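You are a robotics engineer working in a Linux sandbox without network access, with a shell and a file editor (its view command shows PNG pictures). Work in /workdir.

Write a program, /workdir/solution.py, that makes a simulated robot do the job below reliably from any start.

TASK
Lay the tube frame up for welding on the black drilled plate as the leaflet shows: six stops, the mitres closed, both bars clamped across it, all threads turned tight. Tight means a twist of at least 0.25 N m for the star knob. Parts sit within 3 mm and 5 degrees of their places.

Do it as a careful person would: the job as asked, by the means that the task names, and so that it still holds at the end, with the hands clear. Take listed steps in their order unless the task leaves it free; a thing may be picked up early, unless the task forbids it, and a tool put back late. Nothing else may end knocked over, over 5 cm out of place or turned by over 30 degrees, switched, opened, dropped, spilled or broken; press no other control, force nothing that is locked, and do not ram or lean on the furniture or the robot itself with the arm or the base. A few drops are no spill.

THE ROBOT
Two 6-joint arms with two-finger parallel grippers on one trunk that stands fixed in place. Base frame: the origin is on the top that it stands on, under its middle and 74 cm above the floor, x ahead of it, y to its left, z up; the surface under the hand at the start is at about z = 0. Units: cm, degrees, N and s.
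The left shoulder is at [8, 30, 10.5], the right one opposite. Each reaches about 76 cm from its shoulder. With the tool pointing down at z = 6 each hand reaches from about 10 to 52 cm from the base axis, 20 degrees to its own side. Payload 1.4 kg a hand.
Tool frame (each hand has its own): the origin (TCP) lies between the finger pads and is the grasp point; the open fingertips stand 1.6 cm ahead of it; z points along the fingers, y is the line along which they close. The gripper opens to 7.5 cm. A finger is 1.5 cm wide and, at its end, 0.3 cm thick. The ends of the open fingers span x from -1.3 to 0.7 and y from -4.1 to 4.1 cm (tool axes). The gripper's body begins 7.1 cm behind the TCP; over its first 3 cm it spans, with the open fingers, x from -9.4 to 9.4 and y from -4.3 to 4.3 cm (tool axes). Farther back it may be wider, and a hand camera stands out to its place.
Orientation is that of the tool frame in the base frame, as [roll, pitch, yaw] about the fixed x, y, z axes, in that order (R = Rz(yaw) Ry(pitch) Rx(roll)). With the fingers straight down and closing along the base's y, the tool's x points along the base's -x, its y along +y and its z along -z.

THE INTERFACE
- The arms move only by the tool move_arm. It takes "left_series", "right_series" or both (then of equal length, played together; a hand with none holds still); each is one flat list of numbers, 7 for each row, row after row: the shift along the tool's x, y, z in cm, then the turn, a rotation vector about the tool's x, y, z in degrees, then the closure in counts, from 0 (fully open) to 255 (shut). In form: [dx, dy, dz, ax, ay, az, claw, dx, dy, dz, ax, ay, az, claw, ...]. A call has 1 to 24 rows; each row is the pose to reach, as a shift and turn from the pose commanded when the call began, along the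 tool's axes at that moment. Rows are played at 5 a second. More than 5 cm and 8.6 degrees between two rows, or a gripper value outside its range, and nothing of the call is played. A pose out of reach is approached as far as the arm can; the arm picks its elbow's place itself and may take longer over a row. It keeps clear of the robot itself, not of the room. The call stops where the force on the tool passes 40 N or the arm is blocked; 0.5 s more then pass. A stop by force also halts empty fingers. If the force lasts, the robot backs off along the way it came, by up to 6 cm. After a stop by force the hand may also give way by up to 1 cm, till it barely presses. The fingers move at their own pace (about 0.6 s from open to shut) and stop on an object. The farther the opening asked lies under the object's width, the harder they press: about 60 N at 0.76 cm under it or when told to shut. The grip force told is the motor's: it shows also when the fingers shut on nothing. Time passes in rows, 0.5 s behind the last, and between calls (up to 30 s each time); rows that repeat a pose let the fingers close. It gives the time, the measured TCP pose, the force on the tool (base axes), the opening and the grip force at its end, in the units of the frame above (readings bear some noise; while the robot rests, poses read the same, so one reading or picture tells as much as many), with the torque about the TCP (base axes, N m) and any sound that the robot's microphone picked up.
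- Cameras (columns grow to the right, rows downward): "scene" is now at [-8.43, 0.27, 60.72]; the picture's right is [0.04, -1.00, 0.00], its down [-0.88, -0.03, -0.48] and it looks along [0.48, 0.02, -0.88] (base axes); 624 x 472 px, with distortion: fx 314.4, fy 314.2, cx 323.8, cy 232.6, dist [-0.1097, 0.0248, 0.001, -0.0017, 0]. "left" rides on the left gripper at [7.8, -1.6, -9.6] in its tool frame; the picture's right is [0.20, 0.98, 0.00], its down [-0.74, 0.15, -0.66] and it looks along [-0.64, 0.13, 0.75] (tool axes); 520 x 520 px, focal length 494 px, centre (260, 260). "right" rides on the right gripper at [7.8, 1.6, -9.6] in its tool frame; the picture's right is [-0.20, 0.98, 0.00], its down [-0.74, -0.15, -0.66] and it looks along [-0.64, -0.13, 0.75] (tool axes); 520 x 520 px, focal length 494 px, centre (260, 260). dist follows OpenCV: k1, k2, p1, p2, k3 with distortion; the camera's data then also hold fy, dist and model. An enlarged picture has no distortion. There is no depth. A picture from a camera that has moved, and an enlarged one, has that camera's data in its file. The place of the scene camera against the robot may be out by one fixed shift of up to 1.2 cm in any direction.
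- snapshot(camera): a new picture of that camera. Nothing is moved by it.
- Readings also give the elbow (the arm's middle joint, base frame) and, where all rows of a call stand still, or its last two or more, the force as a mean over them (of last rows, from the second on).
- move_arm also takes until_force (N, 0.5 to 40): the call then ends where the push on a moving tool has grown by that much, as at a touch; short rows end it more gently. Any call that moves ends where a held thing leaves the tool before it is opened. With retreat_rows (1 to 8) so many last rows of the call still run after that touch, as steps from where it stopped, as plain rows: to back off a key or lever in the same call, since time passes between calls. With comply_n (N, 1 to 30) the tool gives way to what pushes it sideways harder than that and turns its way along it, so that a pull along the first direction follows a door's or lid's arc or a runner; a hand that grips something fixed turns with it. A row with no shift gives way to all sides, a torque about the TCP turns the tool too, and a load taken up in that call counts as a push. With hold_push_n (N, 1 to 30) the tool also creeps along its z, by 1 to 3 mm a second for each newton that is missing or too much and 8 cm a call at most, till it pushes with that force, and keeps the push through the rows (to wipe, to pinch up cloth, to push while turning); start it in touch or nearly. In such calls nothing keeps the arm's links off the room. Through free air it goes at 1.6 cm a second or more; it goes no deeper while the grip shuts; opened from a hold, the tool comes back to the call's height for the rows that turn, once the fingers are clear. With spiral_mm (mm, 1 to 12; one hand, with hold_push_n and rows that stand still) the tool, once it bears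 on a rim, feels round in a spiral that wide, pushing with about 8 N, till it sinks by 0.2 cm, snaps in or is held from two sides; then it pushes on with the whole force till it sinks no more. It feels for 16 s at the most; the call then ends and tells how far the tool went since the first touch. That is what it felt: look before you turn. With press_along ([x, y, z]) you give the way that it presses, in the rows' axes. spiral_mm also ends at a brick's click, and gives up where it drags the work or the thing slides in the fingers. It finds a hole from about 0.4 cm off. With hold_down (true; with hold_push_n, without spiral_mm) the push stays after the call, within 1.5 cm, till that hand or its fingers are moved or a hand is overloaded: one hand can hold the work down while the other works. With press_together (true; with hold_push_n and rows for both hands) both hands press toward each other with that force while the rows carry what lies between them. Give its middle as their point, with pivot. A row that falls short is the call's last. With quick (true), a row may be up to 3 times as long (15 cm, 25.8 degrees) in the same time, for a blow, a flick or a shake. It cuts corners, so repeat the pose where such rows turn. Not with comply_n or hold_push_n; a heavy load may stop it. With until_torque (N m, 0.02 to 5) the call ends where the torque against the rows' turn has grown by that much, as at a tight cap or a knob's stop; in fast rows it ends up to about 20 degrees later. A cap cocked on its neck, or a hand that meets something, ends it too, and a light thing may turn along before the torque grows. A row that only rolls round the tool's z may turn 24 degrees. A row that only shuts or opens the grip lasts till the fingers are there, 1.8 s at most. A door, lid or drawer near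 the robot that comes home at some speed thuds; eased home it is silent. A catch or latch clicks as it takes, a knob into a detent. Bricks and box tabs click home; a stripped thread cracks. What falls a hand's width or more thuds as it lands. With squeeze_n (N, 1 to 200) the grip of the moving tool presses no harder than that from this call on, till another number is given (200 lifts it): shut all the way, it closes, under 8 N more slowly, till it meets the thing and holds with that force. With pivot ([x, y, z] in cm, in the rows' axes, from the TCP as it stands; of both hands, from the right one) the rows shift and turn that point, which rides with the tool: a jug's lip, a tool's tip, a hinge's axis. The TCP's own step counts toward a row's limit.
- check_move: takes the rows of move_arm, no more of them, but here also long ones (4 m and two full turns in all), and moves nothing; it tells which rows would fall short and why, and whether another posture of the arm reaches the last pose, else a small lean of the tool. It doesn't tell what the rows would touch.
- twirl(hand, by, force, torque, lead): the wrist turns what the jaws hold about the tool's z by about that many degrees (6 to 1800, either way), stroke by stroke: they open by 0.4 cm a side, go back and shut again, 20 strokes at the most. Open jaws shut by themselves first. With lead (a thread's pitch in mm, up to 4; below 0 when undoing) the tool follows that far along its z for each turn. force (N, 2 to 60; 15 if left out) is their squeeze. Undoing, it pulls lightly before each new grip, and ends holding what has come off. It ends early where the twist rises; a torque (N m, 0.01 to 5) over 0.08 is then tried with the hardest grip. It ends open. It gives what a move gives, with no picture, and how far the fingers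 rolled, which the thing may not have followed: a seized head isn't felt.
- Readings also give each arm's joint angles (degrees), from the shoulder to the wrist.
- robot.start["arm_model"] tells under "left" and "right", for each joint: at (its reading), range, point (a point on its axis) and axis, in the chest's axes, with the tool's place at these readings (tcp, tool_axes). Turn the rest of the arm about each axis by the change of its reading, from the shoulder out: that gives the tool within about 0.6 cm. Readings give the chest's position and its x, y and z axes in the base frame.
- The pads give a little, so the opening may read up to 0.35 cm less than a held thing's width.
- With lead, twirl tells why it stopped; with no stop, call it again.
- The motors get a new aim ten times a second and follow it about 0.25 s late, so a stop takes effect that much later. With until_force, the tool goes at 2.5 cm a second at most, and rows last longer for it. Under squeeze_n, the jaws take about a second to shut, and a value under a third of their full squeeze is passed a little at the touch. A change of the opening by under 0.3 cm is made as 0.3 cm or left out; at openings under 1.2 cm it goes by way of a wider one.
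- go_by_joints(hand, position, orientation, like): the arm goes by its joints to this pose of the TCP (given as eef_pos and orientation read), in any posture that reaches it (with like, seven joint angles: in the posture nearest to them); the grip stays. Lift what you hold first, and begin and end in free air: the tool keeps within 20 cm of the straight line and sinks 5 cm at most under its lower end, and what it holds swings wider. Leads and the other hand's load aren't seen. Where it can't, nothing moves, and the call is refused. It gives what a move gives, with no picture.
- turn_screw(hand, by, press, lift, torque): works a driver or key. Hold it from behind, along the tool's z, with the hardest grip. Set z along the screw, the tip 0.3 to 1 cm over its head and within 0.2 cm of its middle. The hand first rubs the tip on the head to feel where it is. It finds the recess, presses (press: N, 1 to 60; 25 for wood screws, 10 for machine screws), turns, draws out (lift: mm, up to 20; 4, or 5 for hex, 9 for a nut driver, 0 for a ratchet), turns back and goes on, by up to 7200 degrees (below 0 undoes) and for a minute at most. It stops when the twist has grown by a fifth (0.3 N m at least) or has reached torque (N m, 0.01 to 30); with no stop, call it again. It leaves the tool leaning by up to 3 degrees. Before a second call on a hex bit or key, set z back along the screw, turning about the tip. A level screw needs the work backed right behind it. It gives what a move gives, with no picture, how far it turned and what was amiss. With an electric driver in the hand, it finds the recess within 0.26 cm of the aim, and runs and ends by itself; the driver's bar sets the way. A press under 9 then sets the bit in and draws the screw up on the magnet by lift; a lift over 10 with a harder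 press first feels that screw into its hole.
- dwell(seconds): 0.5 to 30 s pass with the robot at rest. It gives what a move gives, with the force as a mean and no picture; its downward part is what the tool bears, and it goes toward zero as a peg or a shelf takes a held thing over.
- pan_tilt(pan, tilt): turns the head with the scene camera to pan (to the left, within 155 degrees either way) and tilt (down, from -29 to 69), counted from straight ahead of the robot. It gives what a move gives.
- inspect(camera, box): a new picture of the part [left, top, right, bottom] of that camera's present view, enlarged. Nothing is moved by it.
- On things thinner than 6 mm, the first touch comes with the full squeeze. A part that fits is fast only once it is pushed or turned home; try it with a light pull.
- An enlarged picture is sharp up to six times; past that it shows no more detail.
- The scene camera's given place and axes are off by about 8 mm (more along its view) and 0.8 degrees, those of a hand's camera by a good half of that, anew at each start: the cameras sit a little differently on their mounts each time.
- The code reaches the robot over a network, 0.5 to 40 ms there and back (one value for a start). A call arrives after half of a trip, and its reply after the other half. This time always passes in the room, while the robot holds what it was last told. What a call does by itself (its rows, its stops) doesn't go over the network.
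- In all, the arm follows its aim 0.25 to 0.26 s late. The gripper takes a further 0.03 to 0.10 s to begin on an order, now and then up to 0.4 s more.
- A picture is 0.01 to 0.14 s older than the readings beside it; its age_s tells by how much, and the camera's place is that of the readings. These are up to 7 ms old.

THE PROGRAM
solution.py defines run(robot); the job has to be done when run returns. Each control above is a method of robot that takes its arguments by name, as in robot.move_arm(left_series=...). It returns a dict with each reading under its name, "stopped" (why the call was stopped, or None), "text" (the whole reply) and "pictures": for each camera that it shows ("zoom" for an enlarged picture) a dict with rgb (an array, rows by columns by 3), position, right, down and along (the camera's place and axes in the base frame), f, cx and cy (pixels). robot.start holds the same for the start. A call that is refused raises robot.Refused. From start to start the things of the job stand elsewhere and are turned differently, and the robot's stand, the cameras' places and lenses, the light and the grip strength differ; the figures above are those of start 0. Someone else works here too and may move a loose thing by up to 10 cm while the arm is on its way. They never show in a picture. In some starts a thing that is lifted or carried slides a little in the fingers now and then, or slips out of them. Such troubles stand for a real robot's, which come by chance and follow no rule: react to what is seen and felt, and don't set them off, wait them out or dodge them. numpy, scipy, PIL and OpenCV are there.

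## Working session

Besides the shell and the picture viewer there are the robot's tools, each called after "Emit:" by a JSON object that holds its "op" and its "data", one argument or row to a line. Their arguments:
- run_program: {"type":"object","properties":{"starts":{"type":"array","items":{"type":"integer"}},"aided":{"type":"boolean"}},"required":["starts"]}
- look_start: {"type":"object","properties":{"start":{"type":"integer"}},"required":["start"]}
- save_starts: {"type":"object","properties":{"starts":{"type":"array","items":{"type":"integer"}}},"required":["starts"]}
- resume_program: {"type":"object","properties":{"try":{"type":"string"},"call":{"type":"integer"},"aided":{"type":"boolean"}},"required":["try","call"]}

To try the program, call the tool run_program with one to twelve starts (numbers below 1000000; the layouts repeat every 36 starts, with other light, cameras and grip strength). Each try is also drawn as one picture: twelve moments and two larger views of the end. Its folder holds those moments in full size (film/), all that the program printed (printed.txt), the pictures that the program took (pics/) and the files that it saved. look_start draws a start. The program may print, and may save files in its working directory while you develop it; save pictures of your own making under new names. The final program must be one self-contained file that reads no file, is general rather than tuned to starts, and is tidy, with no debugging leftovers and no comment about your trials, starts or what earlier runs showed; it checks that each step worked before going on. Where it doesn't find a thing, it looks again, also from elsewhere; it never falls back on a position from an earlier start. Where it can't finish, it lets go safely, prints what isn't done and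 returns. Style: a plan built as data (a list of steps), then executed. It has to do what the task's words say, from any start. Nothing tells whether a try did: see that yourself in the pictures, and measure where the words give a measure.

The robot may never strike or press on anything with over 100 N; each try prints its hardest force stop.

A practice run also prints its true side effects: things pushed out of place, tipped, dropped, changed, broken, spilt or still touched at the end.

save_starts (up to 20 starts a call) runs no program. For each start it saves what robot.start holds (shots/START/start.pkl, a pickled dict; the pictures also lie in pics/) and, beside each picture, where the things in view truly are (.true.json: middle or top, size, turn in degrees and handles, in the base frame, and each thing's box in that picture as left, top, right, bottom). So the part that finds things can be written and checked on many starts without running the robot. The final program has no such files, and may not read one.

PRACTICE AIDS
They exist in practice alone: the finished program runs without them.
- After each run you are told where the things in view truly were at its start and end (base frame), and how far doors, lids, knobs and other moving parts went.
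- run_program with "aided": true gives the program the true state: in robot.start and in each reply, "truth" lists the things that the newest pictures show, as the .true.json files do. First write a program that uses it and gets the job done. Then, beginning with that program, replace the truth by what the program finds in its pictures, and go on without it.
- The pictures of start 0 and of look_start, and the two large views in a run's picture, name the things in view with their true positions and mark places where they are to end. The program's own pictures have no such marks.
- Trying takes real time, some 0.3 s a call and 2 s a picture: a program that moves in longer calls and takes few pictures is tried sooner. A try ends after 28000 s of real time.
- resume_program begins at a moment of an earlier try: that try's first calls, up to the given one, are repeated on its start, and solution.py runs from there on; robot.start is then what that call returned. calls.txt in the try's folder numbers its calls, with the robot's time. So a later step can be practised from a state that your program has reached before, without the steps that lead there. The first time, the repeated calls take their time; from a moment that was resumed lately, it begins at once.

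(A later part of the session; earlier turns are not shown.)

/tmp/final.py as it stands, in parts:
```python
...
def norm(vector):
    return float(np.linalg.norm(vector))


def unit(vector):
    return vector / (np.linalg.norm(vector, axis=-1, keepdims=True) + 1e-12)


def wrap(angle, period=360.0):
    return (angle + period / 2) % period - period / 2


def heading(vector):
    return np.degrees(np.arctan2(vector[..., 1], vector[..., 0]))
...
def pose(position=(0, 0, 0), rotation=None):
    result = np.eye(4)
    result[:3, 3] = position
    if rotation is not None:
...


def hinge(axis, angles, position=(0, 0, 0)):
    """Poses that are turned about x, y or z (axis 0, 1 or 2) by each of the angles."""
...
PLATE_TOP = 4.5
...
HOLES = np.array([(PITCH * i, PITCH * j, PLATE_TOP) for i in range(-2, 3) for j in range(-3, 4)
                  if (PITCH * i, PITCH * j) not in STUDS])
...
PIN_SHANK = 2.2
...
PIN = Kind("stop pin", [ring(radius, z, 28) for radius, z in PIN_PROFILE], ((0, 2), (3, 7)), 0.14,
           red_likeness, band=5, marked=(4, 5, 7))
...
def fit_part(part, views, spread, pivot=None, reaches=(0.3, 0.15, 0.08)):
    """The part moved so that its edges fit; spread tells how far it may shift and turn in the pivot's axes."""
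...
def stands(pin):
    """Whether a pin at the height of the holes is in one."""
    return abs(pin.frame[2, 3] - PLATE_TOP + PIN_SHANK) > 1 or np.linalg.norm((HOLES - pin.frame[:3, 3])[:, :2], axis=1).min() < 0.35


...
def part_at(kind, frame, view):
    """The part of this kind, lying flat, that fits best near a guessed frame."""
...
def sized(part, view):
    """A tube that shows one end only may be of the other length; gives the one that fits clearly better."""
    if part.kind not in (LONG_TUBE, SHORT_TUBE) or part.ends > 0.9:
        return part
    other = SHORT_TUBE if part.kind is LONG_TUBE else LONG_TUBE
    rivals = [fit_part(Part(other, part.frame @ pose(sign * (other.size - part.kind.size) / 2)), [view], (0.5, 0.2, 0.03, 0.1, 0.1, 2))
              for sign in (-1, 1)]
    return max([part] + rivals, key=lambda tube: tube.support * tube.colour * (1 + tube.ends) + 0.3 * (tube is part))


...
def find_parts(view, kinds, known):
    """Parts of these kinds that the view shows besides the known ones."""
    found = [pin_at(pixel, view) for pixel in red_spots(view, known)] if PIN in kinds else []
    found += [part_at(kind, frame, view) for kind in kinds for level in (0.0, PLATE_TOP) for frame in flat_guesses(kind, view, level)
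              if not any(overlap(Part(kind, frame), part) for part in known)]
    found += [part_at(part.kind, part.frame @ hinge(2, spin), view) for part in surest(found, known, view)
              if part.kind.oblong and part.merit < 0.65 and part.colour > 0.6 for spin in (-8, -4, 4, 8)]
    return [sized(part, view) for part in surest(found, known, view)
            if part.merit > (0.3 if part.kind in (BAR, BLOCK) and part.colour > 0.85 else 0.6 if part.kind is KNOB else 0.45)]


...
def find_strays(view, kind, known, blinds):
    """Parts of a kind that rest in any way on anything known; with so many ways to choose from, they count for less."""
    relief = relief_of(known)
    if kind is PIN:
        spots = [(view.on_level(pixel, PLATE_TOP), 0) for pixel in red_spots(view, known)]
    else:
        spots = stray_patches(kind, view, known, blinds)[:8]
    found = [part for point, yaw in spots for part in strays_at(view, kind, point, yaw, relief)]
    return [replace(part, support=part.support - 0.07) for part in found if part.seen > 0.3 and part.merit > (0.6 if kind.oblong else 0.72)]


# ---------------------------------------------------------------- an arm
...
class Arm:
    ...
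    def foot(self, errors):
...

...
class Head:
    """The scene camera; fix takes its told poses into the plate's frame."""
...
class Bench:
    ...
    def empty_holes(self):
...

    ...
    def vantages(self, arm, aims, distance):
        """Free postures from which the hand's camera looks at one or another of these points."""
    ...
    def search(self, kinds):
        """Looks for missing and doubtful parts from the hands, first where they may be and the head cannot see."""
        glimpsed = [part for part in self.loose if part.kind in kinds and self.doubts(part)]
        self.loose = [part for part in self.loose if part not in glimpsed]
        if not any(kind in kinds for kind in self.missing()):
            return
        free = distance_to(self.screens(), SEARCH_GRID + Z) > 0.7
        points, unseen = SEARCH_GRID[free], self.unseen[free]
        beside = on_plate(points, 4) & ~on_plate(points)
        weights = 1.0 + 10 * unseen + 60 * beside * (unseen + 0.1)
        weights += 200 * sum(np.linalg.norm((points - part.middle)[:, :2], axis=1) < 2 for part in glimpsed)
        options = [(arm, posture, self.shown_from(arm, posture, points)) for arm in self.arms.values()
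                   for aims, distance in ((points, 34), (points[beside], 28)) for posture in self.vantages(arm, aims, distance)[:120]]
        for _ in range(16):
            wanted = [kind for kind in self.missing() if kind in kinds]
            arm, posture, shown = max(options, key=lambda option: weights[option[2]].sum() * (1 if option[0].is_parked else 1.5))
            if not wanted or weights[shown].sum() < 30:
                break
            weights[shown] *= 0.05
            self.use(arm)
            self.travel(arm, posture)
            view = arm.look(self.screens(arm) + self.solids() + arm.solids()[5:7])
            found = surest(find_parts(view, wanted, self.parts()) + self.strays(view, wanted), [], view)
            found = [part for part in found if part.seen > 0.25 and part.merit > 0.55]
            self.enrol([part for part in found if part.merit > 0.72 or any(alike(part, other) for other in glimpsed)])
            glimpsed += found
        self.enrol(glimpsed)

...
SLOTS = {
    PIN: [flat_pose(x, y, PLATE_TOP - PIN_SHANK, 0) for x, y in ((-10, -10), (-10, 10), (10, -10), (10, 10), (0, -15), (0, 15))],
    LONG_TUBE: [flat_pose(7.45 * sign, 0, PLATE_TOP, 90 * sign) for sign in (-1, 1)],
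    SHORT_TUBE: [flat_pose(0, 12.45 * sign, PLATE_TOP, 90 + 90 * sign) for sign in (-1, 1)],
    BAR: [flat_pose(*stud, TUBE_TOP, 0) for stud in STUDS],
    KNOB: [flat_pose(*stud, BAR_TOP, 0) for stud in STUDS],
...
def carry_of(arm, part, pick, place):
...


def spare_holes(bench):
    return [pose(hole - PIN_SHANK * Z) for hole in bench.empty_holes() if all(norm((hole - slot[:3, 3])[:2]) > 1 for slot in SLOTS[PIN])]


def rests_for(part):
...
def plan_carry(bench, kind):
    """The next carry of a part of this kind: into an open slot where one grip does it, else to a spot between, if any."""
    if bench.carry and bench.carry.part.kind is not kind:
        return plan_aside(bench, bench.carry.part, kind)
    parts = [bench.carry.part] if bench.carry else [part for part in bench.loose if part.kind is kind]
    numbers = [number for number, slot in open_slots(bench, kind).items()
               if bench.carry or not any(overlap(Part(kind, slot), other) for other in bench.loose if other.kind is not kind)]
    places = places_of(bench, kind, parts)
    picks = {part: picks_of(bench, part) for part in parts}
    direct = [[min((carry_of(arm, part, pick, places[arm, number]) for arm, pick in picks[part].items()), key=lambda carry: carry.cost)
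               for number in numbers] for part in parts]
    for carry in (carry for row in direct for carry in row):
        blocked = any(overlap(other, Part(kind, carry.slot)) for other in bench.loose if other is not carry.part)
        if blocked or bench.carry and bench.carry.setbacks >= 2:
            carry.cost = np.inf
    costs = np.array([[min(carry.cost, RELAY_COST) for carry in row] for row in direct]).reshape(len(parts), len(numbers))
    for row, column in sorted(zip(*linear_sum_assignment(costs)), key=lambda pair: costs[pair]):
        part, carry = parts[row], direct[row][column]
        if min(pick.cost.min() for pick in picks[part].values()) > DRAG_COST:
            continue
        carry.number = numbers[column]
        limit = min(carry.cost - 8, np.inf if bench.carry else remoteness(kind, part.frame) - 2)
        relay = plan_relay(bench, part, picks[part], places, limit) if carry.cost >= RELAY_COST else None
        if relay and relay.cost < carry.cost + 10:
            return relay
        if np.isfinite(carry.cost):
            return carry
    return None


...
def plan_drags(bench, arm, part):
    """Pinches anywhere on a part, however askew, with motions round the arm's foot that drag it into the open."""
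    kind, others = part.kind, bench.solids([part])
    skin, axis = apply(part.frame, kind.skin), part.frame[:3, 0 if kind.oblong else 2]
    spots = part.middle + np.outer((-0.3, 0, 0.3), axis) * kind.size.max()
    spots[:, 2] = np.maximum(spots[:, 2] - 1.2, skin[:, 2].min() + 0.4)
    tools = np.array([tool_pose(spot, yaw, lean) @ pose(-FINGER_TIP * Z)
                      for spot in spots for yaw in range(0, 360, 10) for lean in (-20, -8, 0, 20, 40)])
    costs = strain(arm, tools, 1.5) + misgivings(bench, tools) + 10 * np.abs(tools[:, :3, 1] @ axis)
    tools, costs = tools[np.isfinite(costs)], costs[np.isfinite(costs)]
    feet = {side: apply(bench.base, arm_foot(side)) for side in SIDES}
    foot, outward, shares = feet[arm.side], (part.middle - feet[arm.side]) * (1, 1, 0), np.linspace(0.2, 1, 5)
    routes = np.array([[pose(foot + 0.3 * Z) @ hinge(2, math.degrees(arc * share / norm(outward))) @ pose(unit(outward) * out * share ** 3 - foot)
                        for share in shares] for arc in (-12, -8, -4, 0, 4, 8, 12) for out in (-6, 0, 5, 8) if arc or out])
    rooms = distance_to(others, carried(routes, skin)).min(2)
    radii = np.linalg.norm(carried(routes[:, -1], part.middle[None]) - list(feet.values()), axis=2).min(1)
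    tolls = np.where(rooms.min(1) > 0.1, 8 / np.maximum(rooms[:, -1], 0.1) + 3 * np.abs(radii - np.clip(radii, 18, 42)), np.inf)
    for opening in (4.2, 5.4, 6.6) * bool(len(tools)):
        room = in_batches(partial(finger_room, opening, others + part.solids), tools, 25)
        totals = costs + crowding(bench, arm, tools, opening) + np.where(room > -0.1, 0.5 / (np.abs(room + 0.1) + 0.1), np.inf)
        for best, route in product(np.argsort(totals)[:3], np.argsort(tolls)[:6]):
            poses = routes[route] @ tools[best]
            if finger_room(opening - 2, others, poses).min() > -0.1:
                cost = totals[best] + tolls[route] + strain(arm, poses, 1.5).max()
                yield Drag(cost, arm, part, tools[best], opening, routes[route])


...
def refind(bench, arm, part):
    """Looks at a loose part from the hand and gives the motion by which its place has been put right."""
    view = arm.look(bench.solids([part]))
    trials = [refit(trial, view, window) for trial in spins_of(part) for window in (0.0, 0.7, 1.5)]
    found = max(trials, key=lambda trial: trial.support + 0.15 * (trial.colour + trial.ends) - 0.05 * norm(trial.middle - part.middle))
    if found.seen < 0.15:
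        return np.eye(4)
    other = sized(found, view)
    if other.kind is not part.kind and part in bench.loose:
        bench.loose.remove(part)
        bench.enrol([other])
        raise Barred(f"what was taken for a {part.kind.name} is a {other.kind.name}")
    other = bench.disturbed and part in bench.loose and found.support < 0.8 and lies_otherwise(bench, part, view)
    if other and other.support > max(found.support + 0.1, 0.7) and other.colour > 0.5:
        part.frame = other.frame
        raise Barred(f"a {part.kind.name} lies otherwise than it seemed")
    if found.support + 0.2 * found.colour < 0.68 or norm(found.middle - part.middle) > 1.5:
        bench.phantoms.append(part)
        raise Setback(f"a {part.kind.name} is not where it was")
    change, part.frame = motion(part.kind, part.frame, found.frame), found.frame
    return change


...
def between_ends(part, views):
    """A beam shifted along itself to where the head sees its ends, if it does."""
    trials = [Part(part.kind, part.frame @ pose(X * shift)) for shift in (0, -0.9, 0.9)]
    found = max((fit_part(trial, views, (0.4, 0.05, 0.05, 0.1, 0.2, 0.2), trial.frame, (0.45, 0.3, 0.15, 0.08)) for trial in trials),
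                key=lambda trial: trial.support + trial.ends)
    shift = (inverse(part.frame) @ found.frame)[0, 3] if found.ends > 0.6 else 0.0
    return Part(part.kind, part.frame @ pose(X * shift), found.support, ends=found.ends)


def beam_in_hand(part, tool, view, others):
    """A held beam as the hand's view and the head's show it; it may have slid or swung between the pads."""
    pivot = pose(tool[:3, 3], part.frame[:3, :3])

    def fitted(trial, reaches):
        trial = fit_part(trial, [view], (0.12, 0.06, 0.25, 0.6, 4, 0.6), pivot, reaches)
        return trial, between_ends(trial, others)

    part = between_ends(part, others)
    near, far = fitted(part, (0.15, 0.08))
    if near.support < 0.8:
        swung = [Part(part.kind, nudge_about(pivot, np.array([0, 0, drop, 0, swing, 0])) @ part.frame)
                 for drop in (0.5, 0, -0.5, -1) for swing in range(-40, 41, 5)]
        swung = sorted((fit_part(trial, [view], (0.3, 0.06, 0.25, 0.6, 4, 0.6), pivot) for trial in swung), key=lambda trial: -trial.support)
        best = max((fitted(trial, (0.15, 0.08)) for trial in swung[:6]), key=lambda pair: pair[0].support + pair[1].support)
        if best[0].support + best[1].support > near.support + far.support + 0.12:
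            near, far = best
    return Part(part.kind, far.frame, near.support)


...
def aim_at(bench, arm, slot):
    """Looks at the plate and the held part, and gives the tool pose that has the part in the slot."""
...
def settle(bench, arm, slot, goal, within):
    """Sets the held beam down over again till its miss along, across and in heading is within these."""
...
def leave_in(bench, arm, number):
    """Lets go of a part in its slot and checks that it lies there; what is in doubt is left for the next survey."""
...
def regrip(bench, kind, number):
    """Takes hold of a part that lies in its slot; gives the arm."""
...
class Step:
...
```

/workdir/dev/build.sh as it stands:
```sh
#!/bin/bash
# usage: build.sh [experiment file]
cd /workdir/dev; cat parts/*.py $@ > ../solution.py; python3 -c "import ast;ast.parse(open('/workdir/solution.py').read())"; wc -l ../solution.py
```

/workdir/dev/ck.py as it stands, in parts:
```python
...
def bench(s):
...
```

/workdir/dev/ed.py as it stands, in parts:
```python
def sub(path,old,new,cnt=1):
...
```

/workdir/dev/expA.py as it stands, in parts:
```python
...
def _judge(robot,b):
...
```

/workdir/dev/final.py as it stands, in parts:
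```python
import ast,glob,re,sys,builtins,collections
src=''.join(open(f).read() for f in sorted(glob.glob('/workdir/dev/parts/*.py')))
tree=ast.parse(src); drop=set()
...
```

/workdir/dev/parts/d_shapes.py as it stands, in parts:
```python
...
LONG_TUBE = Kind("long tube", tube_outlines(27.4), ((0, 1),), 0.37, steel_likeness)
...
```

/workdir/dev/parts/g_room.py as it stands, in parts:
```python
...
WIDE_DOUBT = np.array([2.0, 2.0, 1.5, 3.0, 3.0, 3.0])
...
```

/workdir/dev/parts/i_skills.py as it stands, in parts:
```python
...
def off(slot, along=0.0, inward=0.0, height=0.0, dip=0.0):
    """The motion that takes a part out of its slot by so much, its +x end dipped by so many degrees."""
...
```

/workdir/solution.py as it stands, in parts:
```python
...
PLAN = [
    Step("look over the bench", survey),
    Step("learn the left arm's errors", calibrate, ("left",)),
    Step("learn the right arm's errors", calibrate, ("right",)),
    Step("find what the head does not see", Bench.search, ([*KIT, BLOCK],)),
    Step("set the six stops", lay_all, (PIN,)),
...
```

```bash
cd /workdir/dev; cp -r parts parts_bak11; cat > /tmp/e1.py <<'EOF'
import sys; sys.path.insert(0,'/workdir/dev')
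from ed import *
sub('parts/a_geom.py','''def wrap(angle, period=360.0):
    return (angle + period / 2) % period - period / 2


''','')
sub('parts/e_find.py','''    return abs(pin.frame[2, 3] - PLATE_TOP + PIN_SHANK) > 1 or np.linalg.norm((HOLES - pin.frame[:3, 3])[:, :2], axis=1).min() < 0.35
''','''    foot = pin.frame[:3, 3]
    return abs(foot[2] - PLATE_TOP + PIN_SHANK) > 1 or np.linalg.norm((HOLES - foot)[:, :2], axis=1).min() < 0.35
''')
sub('parts/e_find.py','''    rivals = [fit_part(Part(other, part.frame @ pose(sign * (other.size - part.kind.size) / 2)), [view], (0.5, 0.2, 0.03, 0.1, 0.1, 2))
              for sign in (-1, 1)]
''','''    rivals = [Part(other, part.frame @ pose(sign * (other.size - part.kind.size) / 2)) for sign in (-1, 1)]
    rivals = [fit_part(rival, [view], (0.5, 0.2, 0.03, 0.1, 0.1, 2)) for rival in rivals]
''')
sub('parts/e_find.py','''    found += [part_at(kind, frame, view) for kind in kinds for level in (0.0, PLATE_TOP) for frame in flat_guesses(kind, view, level)
              if not any(overlap(Part(kind, frame), part) for part in known)]
''','''    found += [part_at(kind, frame, view) for kind in kinds for level in (0.0, PLATE_TOP)
              for frame in flat_guesses(kind, view, level) if not any(overlap(Part(kind, frame), part) for part in known)]
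''')
sub('parts/e_stray.py','''    return [replace(part, support=part.support - 0.07) for part in found if part.seen > 0.3 and part.merit > (0.6 if kind.oblong else 0.72)]
''','''    return [replace(part, support=part.support - 0.07) for part in found
            if part.seen > 0.3 and part.merit > (0.6 if kind.oblong else 0.72)]
''')
sub('parts/g_room.py','''                   for aims, distance in ((points, 34), (points[beside], 28)) for posture in self.vantages(arm, aims, distance)[:120]]
''','''                   for aims, distance in ((points, 34), (points[beside], 28))
                   for posture in self.vantages(arm, aims, distance)[:120]]
''')
sub('parts/h_grips.py','''    return [pose(hole - PIN_SHANK * Z) for hole in bench.empty_holes() if all(norm((hole - slot[:3, 3])[:2]) > 1 for slot in SLOTS[PIN])]
''','''    return [pose(hole - PIN_SHANK * Z) for hole in bench.empty_holes()
            if all(norm((hole - slot[:3, 3])[:2]) > 1 for slot in SLOTS[PIN])]
''')
sub('parts/h_grips.py','''    direct = [[min((carry_of(arm, part, pick, places[arm, number]) for arm, pick in picks[part].items()), key=lambda carry: carry.cost)
               for number in numbers] for part in parts]
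''','''    direct = [[min((carry_of(arm, part, pick, places[arm, number]) for arm, pick in picks[part].items()),
                   key=lambda carry: carry.cost) for number in numbers] for part in parts]
''')
sub('parts/h_grips.py','''    routes = np.array([[pose(foot + 0.3 * Z) @ hinge(2, math.degrees(arc * share / norm(outward))) @ pose(unit(outward) * out * share ** 3 - foot)
                        for share in shares] for arc in (-12, -8, -4, 0, 4, 8, 12) for out in (-6, 0, 5, 8) if arc or out])
''','''    routes = np.array([[pose(foot + 0.3 * Z) @ hinge(2, math.degrees(arc * share / norm(outward)))
                        @ pose(unit(outward) * out * share ** 3 - foot) for share in shares]
                       for arc in (-12, -8, -4, 0, 4, 8, 12) for out in (-6, 0, 5, 8) if arc or out])
''')
sub('parts/i_skills.py','''    found = max(trials, key=lambda trial: trial.support + 0.15 * (trial.colour + trial.ends) - 0.05 * norm(trial.middle - part.middle))
''','''    found = max(trials, key=lambda fit: fit.support + 0.15 * (fit.colour + fit.ends) - 0.05 * norm(fit.middle - part.middle))
''')
sub('parts/i_skills.py','''    found = max((fit_part(trial, views, (0.4, 0.05, 0.05, 0.1, 0.2, 0.2), trial.frame, (0.45, 0.3, 0.15, 0.08)) for trial in trials),
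                key=lambda trial: trial.support + trial.ends)
''','''    trials = [fit_part(trial, views, (0.4, 0.05, 0.05, 0.1, 0.2, 0.2), trial.frame, (0.45, 0.3, 0.15, 0.08)) for trial in trials]
    found = max(trials, key=lambda trial: trial.support + trial.ends)
''')
sub('parts/i_skills.py','''        swung = sorted((fit_part(trial, [view], (0.3, 0.06, 0.25, 0.6, 4, 0.6), pivot) for trial in swung), key=lambda trial: -trial.support)
''','''        swung = [fit_part(trial, [view], (0.3, 0.06, 0.25, 0.6, 4, 0.6), pivot) for trial in swung]
        swung.sort(key=lambda trial: -trial.support)
''')
EOF
python3 /tmp/e1.py; python3 final.py; cat parts/g_room.py
```

```text
unused ['run']
undefined []
long [] 2913 lines


# ---------------------------------------------------------------- the bench

TABLE = np.array([[0, 0, 1.0, 0]])
CLUTTER = np.array([[0, 0, 1.0, -5.5]])
WALL = np.array([[-1.0, 0, 0, 42]])
NEXT_TABLES = [solid(slab((-32, 60), (75 * sign, 200 * sign), (-5, 30))) for sign in (-1, 1)]
FOOT_GUARD = 4.2
WIDE_DOUBT = np.array([2.0, 2.0, 1.5, 3.0, 3.0, 3.0])
FINE_DOUBT = np.array([0.3, 0.3, 0.3, 0.5, 0.5, 0.5])
SEARCH_GRID = level_grid(ZONE_LOW, ZONE_HIGH, 0.5, 1 / 1.5).reshape(-1, 3)
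SEARCH_GRID[on_plate(SEARCH_GRID), 2] += PLATE_TOP


class Head:
    """The scene camera; fix takes its told poses into the plate's frame."""

    def __init__(self, robot):
        self.robot, self.wide, self.fix = robot, View(robot.start["pictures"]["scene"]), None

    def enlarged(self, box):
        view = View(self.robot.inspect(camera="scene", box=[int(edge) for edge in box])["pictures"]["zoom"])
        view.frame = self.fix @ view.told
        return view

    def zoom(self, point, reach):
        """An enlarged picture of what lies within reach of a point."""
        self.wide.frame = self.fix @ self.wide.told
        size = np.array([self.wide.width, self.wide.height])
        half = size / 2 * np.clip(2.2 * reach * self.wide.scale_at(point) / self.wide.height, 1 / 6, 1)
        middle = np.clip(self.wide.project(point), half, size - half)
        return self.enlarged([*middle - half, *middle + half])

    def panorama(self):
        width, height = self.wide.width, self.wide.height
        tiles = [self.enlarged([left, top, left + width // 3, top + height // 3])
                 for top in np.linspace(0.06, 0.66, 3) * height for left in np.linspace(0, width * 2 // 3, 4)]
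        view = stitch(self.wide, tiles, 3)
        view.frame = self.fix @ view.told
        return view

    def register(self, view, doubt):
        if fit_holes(view, PLATE_TOP * Z, doubt) < 8:
            return False
        self.fix = view.frame @ inverse(view.told)
        return True

    def find_plate(self):
        """A panorama whose camera is fitted to the plate; where that does not show, the head turns to look again."""
        for pan in (None, 0, -15, 15):
            if pan is not None:
                self.robot.pan_tilt(pan=pan, tilt=58)
                self.wide = View(self.robot.snapshot(camera="scene")["pictures"]["scene"])
            self.fix = inverse(rough_plate(self.wide))
            view = self.panorama()
            if self.register(view, WIDE_DOUBT):
                return view
        raise Setback("the drilled plate is not to be seen")


class Bench:
    """What is known of the work place, all in the plate's frame."""

    def __init__(self, robot):
        self.robot = robot
        self.head = Head(robot)
        self.loose, self.placed, self.tight, self.unseen = [], {}, set(), None
        self.failures, self.phantoms, self.carry, self.disturbed = [], [], None, False
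        self.dice = np.random.default_rng(0)
        view = self.head.find_plate()
        self.base = base_from(view)
        self.arms = {side: Arm(robot, side, self.base) for side in SIDES}
        self.arms["left"].other, self.arms["right"].other = self.arms["right"], self.arms["left"]
        self.fixtures = plate_solids() + stand_solids(self.base) + [find_leaflet(view)]
        self.take_stock(view)

    def parts(self):
        return self.loose + list(self.placed.values())

    def solids(self, without=()):
        return self.fixtures + solids_of(part for part in self.parts() if part not in without)

    def arm_solids(self, without=None):
        return [planes for arm in self.arms.values() if arm is not without for planes in arm.solids()]

    def parked_solids(self, without=None):
        return [planes for arm in self.arms.values() if arm is not without for planes in arm.solids(arm.parked)]

    def tall_solids(self, arm):
        """The leaflet, the head's stand, what may stand on the next tables, and the parked arm with a guard round its foot."""
        parked = self.parked_solids(arm)
        return self.fixtures[:-4:-1] + NEXT_TABLES + parked + [parked[-len(LINK_SLABS)] - (0, 0, 0, FOOT_GUARD)]

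    def screens(self, without=None):
        """What hides parts that lie loose; nothing is looked for behind the table's edge."""
        blinds = [solid(slab((-60, -4.5), (-120, 120), (-1, 6)))] + [moved(post(5.8, 0, 2), pose(arm_foot(side))) for side in SIDES]
        return self.fixtures + self.arm_solids(without) + [moved(planes, self.base) for planes in blinds]

    def empty_holes(self):
        return HOLES[distance_to(solids_of(self.parts()), HOLES + 0.3 * Z) > 0.7]

    def missing(self):
        """How many parts of each kind are not accounted for."""
        known = self.parts() + ([self.carry.part] if self.carry else [])
        counts = {kind: count - sum(part.kind is kind for part in known) for kind, count in (KIT | {BLOCK: 1}).items()}
        return {kind: count for kind, count in counts.items() if count > 0}

    def enrol(self, parts):
        """Adds the surest of these parts to the loose ones, as far as any are missing and there is room for them.

        A beam whose two ends have been seen also takes the place of one that showed only one.
        """
        worth = {part: part.merit - 0.25 * sum(alike(part, other) for other in self.phantoms) for part in parts}
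        for part in sorted(parts, key=worth.get, reverse=True):
            if worth[part] < 0.25 or distance_to(self.screens(), part.middle) < 0 or any(
                    overlap(part, other) or overlap(other, part) for other in self.parts()):
                continue
            unsure = [other for other in self.loose if other.kind is part.kind and other.ends < 0.8 < min(part.ends, part.support)]
            if unsure and part.kind not in self.missing():
                self.loose.remove(min(unsure, key=lambda other: other.merit))
            if part.kind in self.missing():
                self.loose.append(part)

    def doubts(self, part):
        """A black knob is easily mistaken, and so is any kind of which a part was not where it seemed to be."""
        return part.merit < 0.78 and (part.kind is KNOB or any(other.kind is part.kind for other in self.phantoms))

    def strays(self, view, kinds):
        """Missing parts of these kinds that may have fallen."""
        blinds = self.screens()[len(plate_solids()):]
        return [part for kind in kinds if self.disturbed and kind in KIT and kind in self.missing()
                for part in find_strays(view, kind, self.parts(), blinds)]

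    def take_stock(self, view):
        """Brings the list of loose parts up to date with a wide view; once things are disturbed, they may lie anyhow."""
        view.screens = self.screens()
        before = {part: refit(part, view, 0.7) for part in self.loose if part not in self.phantoms}
        hidden = [part for part, again in before.items() if again.seen < 0.5]
        kept = hidden + [again for again in before.values() if again.seen >= 0.5 and again.merit > 0.6]
        self.loose, self.unseen = [], ~view.shows(SEARCH_GRID)
        for kinds in ((BLOCK, BAR), (LONG_TUBE, SHORT_TUBE, PIN, KNOB)):
            view.screens = self.screens() + solids_of(self.parts())
            found = find_parts(view, [kind for kind in kinds if kind in self.missing()], self.parts())
            self.enrol(found + [part for part in kept if part.kind in kinds])
        for kind in list(KIT) * self.disturbed:
            doubtful = [part for part in self.loose if part.kind is kind and part.merit < 0.8 and part not in hidden]
            self.loose = [part for part in self.loose if part not in doubtful]
            view.screens = self.screens() + solids_of(self.parts())
            self.enrol(surest(doubtful + self.strays(view, [kind]), [], view))
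        trace("stock", [(part.kind.name[:6], *apply(inverse(self.base), part.middle).round(1).tolist(), round(part.tilt), round(float(part.merit), 2)) for part in self.loose],
              {kind.name: count for kind, count in self.missing().items()})

    def travel(self, arm, goal, without=()):
        """Takes an arm to a posture, round all that is known and well over what may lie unseen."""
        solids = self.solids(without) + self.arm_solids(arm) + [TABLE, CLUTTER, WALL, *NEXT_TABLES]
        margin = 2.0 if len(arm.sightings) > 3 else 4.5
        for share, count in ((1, 60), (0.7, 150), (0.4, 400)):
            way = arm.find_way(goal, solids, share * margin, count)
            for posture in way:
                arm.swing(posture)
            if way:
                return
        raise Setback(f"no free way for the {arm.side} arm")

    def use(self, arm):
        """Parks every arm but this one."""
        for other in self.arms.values():
            if other is not arm and not other.is_parked:
                self.travel(other, other.parked)

    def sight_plate(self, arm, doubt=FINE_DOUBT, without=()):
        """A picture from the hand whose camera is found from the holes; it also tells of the arm's errors."""
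        view = arm.look(self.solids(without))
        anchor = view.on_level(np.array([view.width * 0.5, view.height * 0.6]), PLATE_TOP)
        anchor[:2] = np.clip(anchor[:2], -PLATE_HALF, PLATE_HALF)
        expected = view.frame
        if fit_holes(view, anchor, doubt, self.empty_holes(), doubt is WIDE_DOUBT) >= (4 if doubt is WIDE_DOUBT else 2):
            arm.learn(view, anchor)
        else:
            view.frame = expected
        return view

    def vantages(self, arm, aims, distance):
        """Free postures from which the hand's camera looks at one or another of these points."""
        shares = self.dice.uniform(-1, 1, (6000, 4))
        aims = self.dice.choice(aims, len(shares))
        tools = hinge(2, heading(aims - apply(self.base, arm_foot(arm.side))) + 105 * shares[:, 0]) \
            @ hinge(1, -12 - 30 * shares[:, 1]) @ hinge(0, 25 * shares[:, 2]) @ pose(rotation=FINGERS_DOWN)
        sight = tools[:, :3, :3] @ (-0.5, 0, 0.87)
        tools[:, :3, 3] = aims - sight * (distance + 7 * shares[:, 3:]) - tools[:, :3, :3] @ (7.8, 0, -9.6)
        postures = arm.joints_at(tools)
        postures = postures[(joint_room(postures) > 3) & (sight[:, 2] < -0.45)][:400]
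        return postures[arm.clearances(postures, self.solids() + [CLUTTER, WALL, *NEXT_TABLES]).min(1) > 4.5]

    def shown_from(self, arm, posture, points):
        """Which of the points the hand's camera would have well in view."""
        camera = arm.camera_at(posture, 0, NO_LOAD, arm.errors)
        right, down, along = apply(inverse(camera), points).T
        shown = (np.abs(right) < 0.43 * along) & (np.abs(down + 0.1 * along) < 0.33 * along) & (along < 55)
        column = moved(solid(LINK_SLABS[0]), arm.true_links(posture)[0])
        shown[shown] = ~screened(self.fixtures + [column], points[shown], camera[:3, 3], 0)
        return shown

    def search(self, kinds):
        """Looks for missing and doubtful parts from the hands, first where they may be and the head cannot see."""
        glimpsed = [part for part in self.loose if part.kind in kinds and self.doubts(part)]
        self.loose = [part for part in self.loose if part not in glimpsed]
        if not any(kind in kinds for kind in self.missing()):
            return
        free = distance_to(self.screens(), SEARCH_GRID + Z) > 0.7
        points, unseen = SEARCH_GRID[free], self.unseen[free]
        beside = on_plate(points, 4) & ~on_plate(points)
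        weights = 1.0 + 10 * unseen + 60 * beside * (unseen + 0.1)
        weights += 200 * sum(np.linalg.norm((points - part.middle)[:, :2], axis=1) < 2 for part in glimpsed)
        options = [(arm, posture, self.shown_from(arm, posture, points)) for arm in self.arms.values()
                   for aims, distance in ((points, 34), (points[beside], 28))
                   for posture in self.vantages(arm, aims, distance)[:120]]
        for _ in range(16):
            wanted = [kind for kind in self.missing() if kind in kinds]
            arm, posture, shown = max(options, key=lambda option: weights[option[2]].sum() * (1 if option[0].is_parked else 1.5))
            if not wanted or weights[shown].sum() < 30:
                break
            weights[shown] *= 0.05
            self.use(arm)
            self.travel(arm, posture)
            view = arm.look(self.screens(arm) + self.solids() + arm.solids()[5:7])
            found = surest(find_parts(view, wanted, self.parts()) + self.strays(view, wanted), [], view)
            found = [part for part in found if part.seen > 0.25 and part.merit > 0.55]
            self.enrol([part for part in found if part.merit > 0.72 or any(alike(part, other) for other in glimpsed)])
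            glimpsed += found
            trace("search", arm.side, view.on_level(view.centre, 0), [(p.kind.name, p.middle.round(1).tolist(), round(float(p.merit), 2)) for p in found], {kind.name: count for kind, count in self.missing().items()})
        self.enrol(glimpsed)

    def calibrate(self, arm):
        """Looks at the plate from the postures that tell most about the arm's errors."""
        self.use(arm)
        postures = self.vantages(arm, level_grid((-7, -12), (7, 12), PLATE_TOP, 1).reshape(-1, 3), 27)
        cameras = arm.camera_at(postures, 0, NO_LOAD, arm.errors)
        slopes = np.stack([step_of(inverse(cameras) @ arm.camera_at(postures, 0, NO_LOAD, arm.errors + 1e-3 * axis))
                           for axis in np.eye(len(arm.errors))], 2) / 1e-3 / np.repeat([0.04, 0.1], 3)[:, None]
        gains, unused = np.swapaxes(slopes, 1, 2) @ slopes, np.ones(len(postures), bool)
        for _ in range(min(16, len(postures))):
            choice = np.where(unused, np.linalg.slogdet(arm.certainty + gains)[1], -np.inf).argmax()
            unused[choice] = False
            self.travel(arm, postures[choice])
            self.sight_plate(arm, WIDE_DOUBT)
            if len(arm.sightings) >= 9 and np.sort(arm.misfits)[7] < 8:
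                return
        raise Setback(f"the {arm.side} hand's camera does not find the plate")
```

```bash
cd /workdir/dev; cat > expH.py <<'EOF'

def _hash(robot): return int(abs(sum(robot.start['left_eef_pos'])+sum(robot.start['right_eef_pos']))*100+0.5)
def _sabotage(bench):
    h=_hash(bench.robot)
    if h%2 or getattr(bench,'sabotaged',0): return
    bench.sabotaged=1
    number=(h//2)%2; slot=SLOTS[LONG_TUBE][number]; d=0.4*(1 if (h//4)%2 else -1)
    print('sabotage',number,d)
    arm=regrip(bench,LONG_TUBE,number); goal=aim_at(bench,arm,slot); o=off(slot,along=d)
    try: settle(bench,arm,o@slot,o@goal,(0.1,0.3,1.5))
    finally: leave_in(bench,arm,number)
    _judge(bench.robot,bench)
PLAN.insert(8,Step('sabotage',_sabotage))
_reg=Head.register
def _reg2(s,view,doubt):
    if doubt is WIDE_DOUBT and _hash(s.robot)%6==1 and not getattr(s,'once',0): s.once=1; print('plate fallback'); return False
    return _reg(s,view,doubt)
Head.register=_reg2
EOF
./build.sh harness.py expA.py expH.py
```

```text
3066 ../solution.py
```

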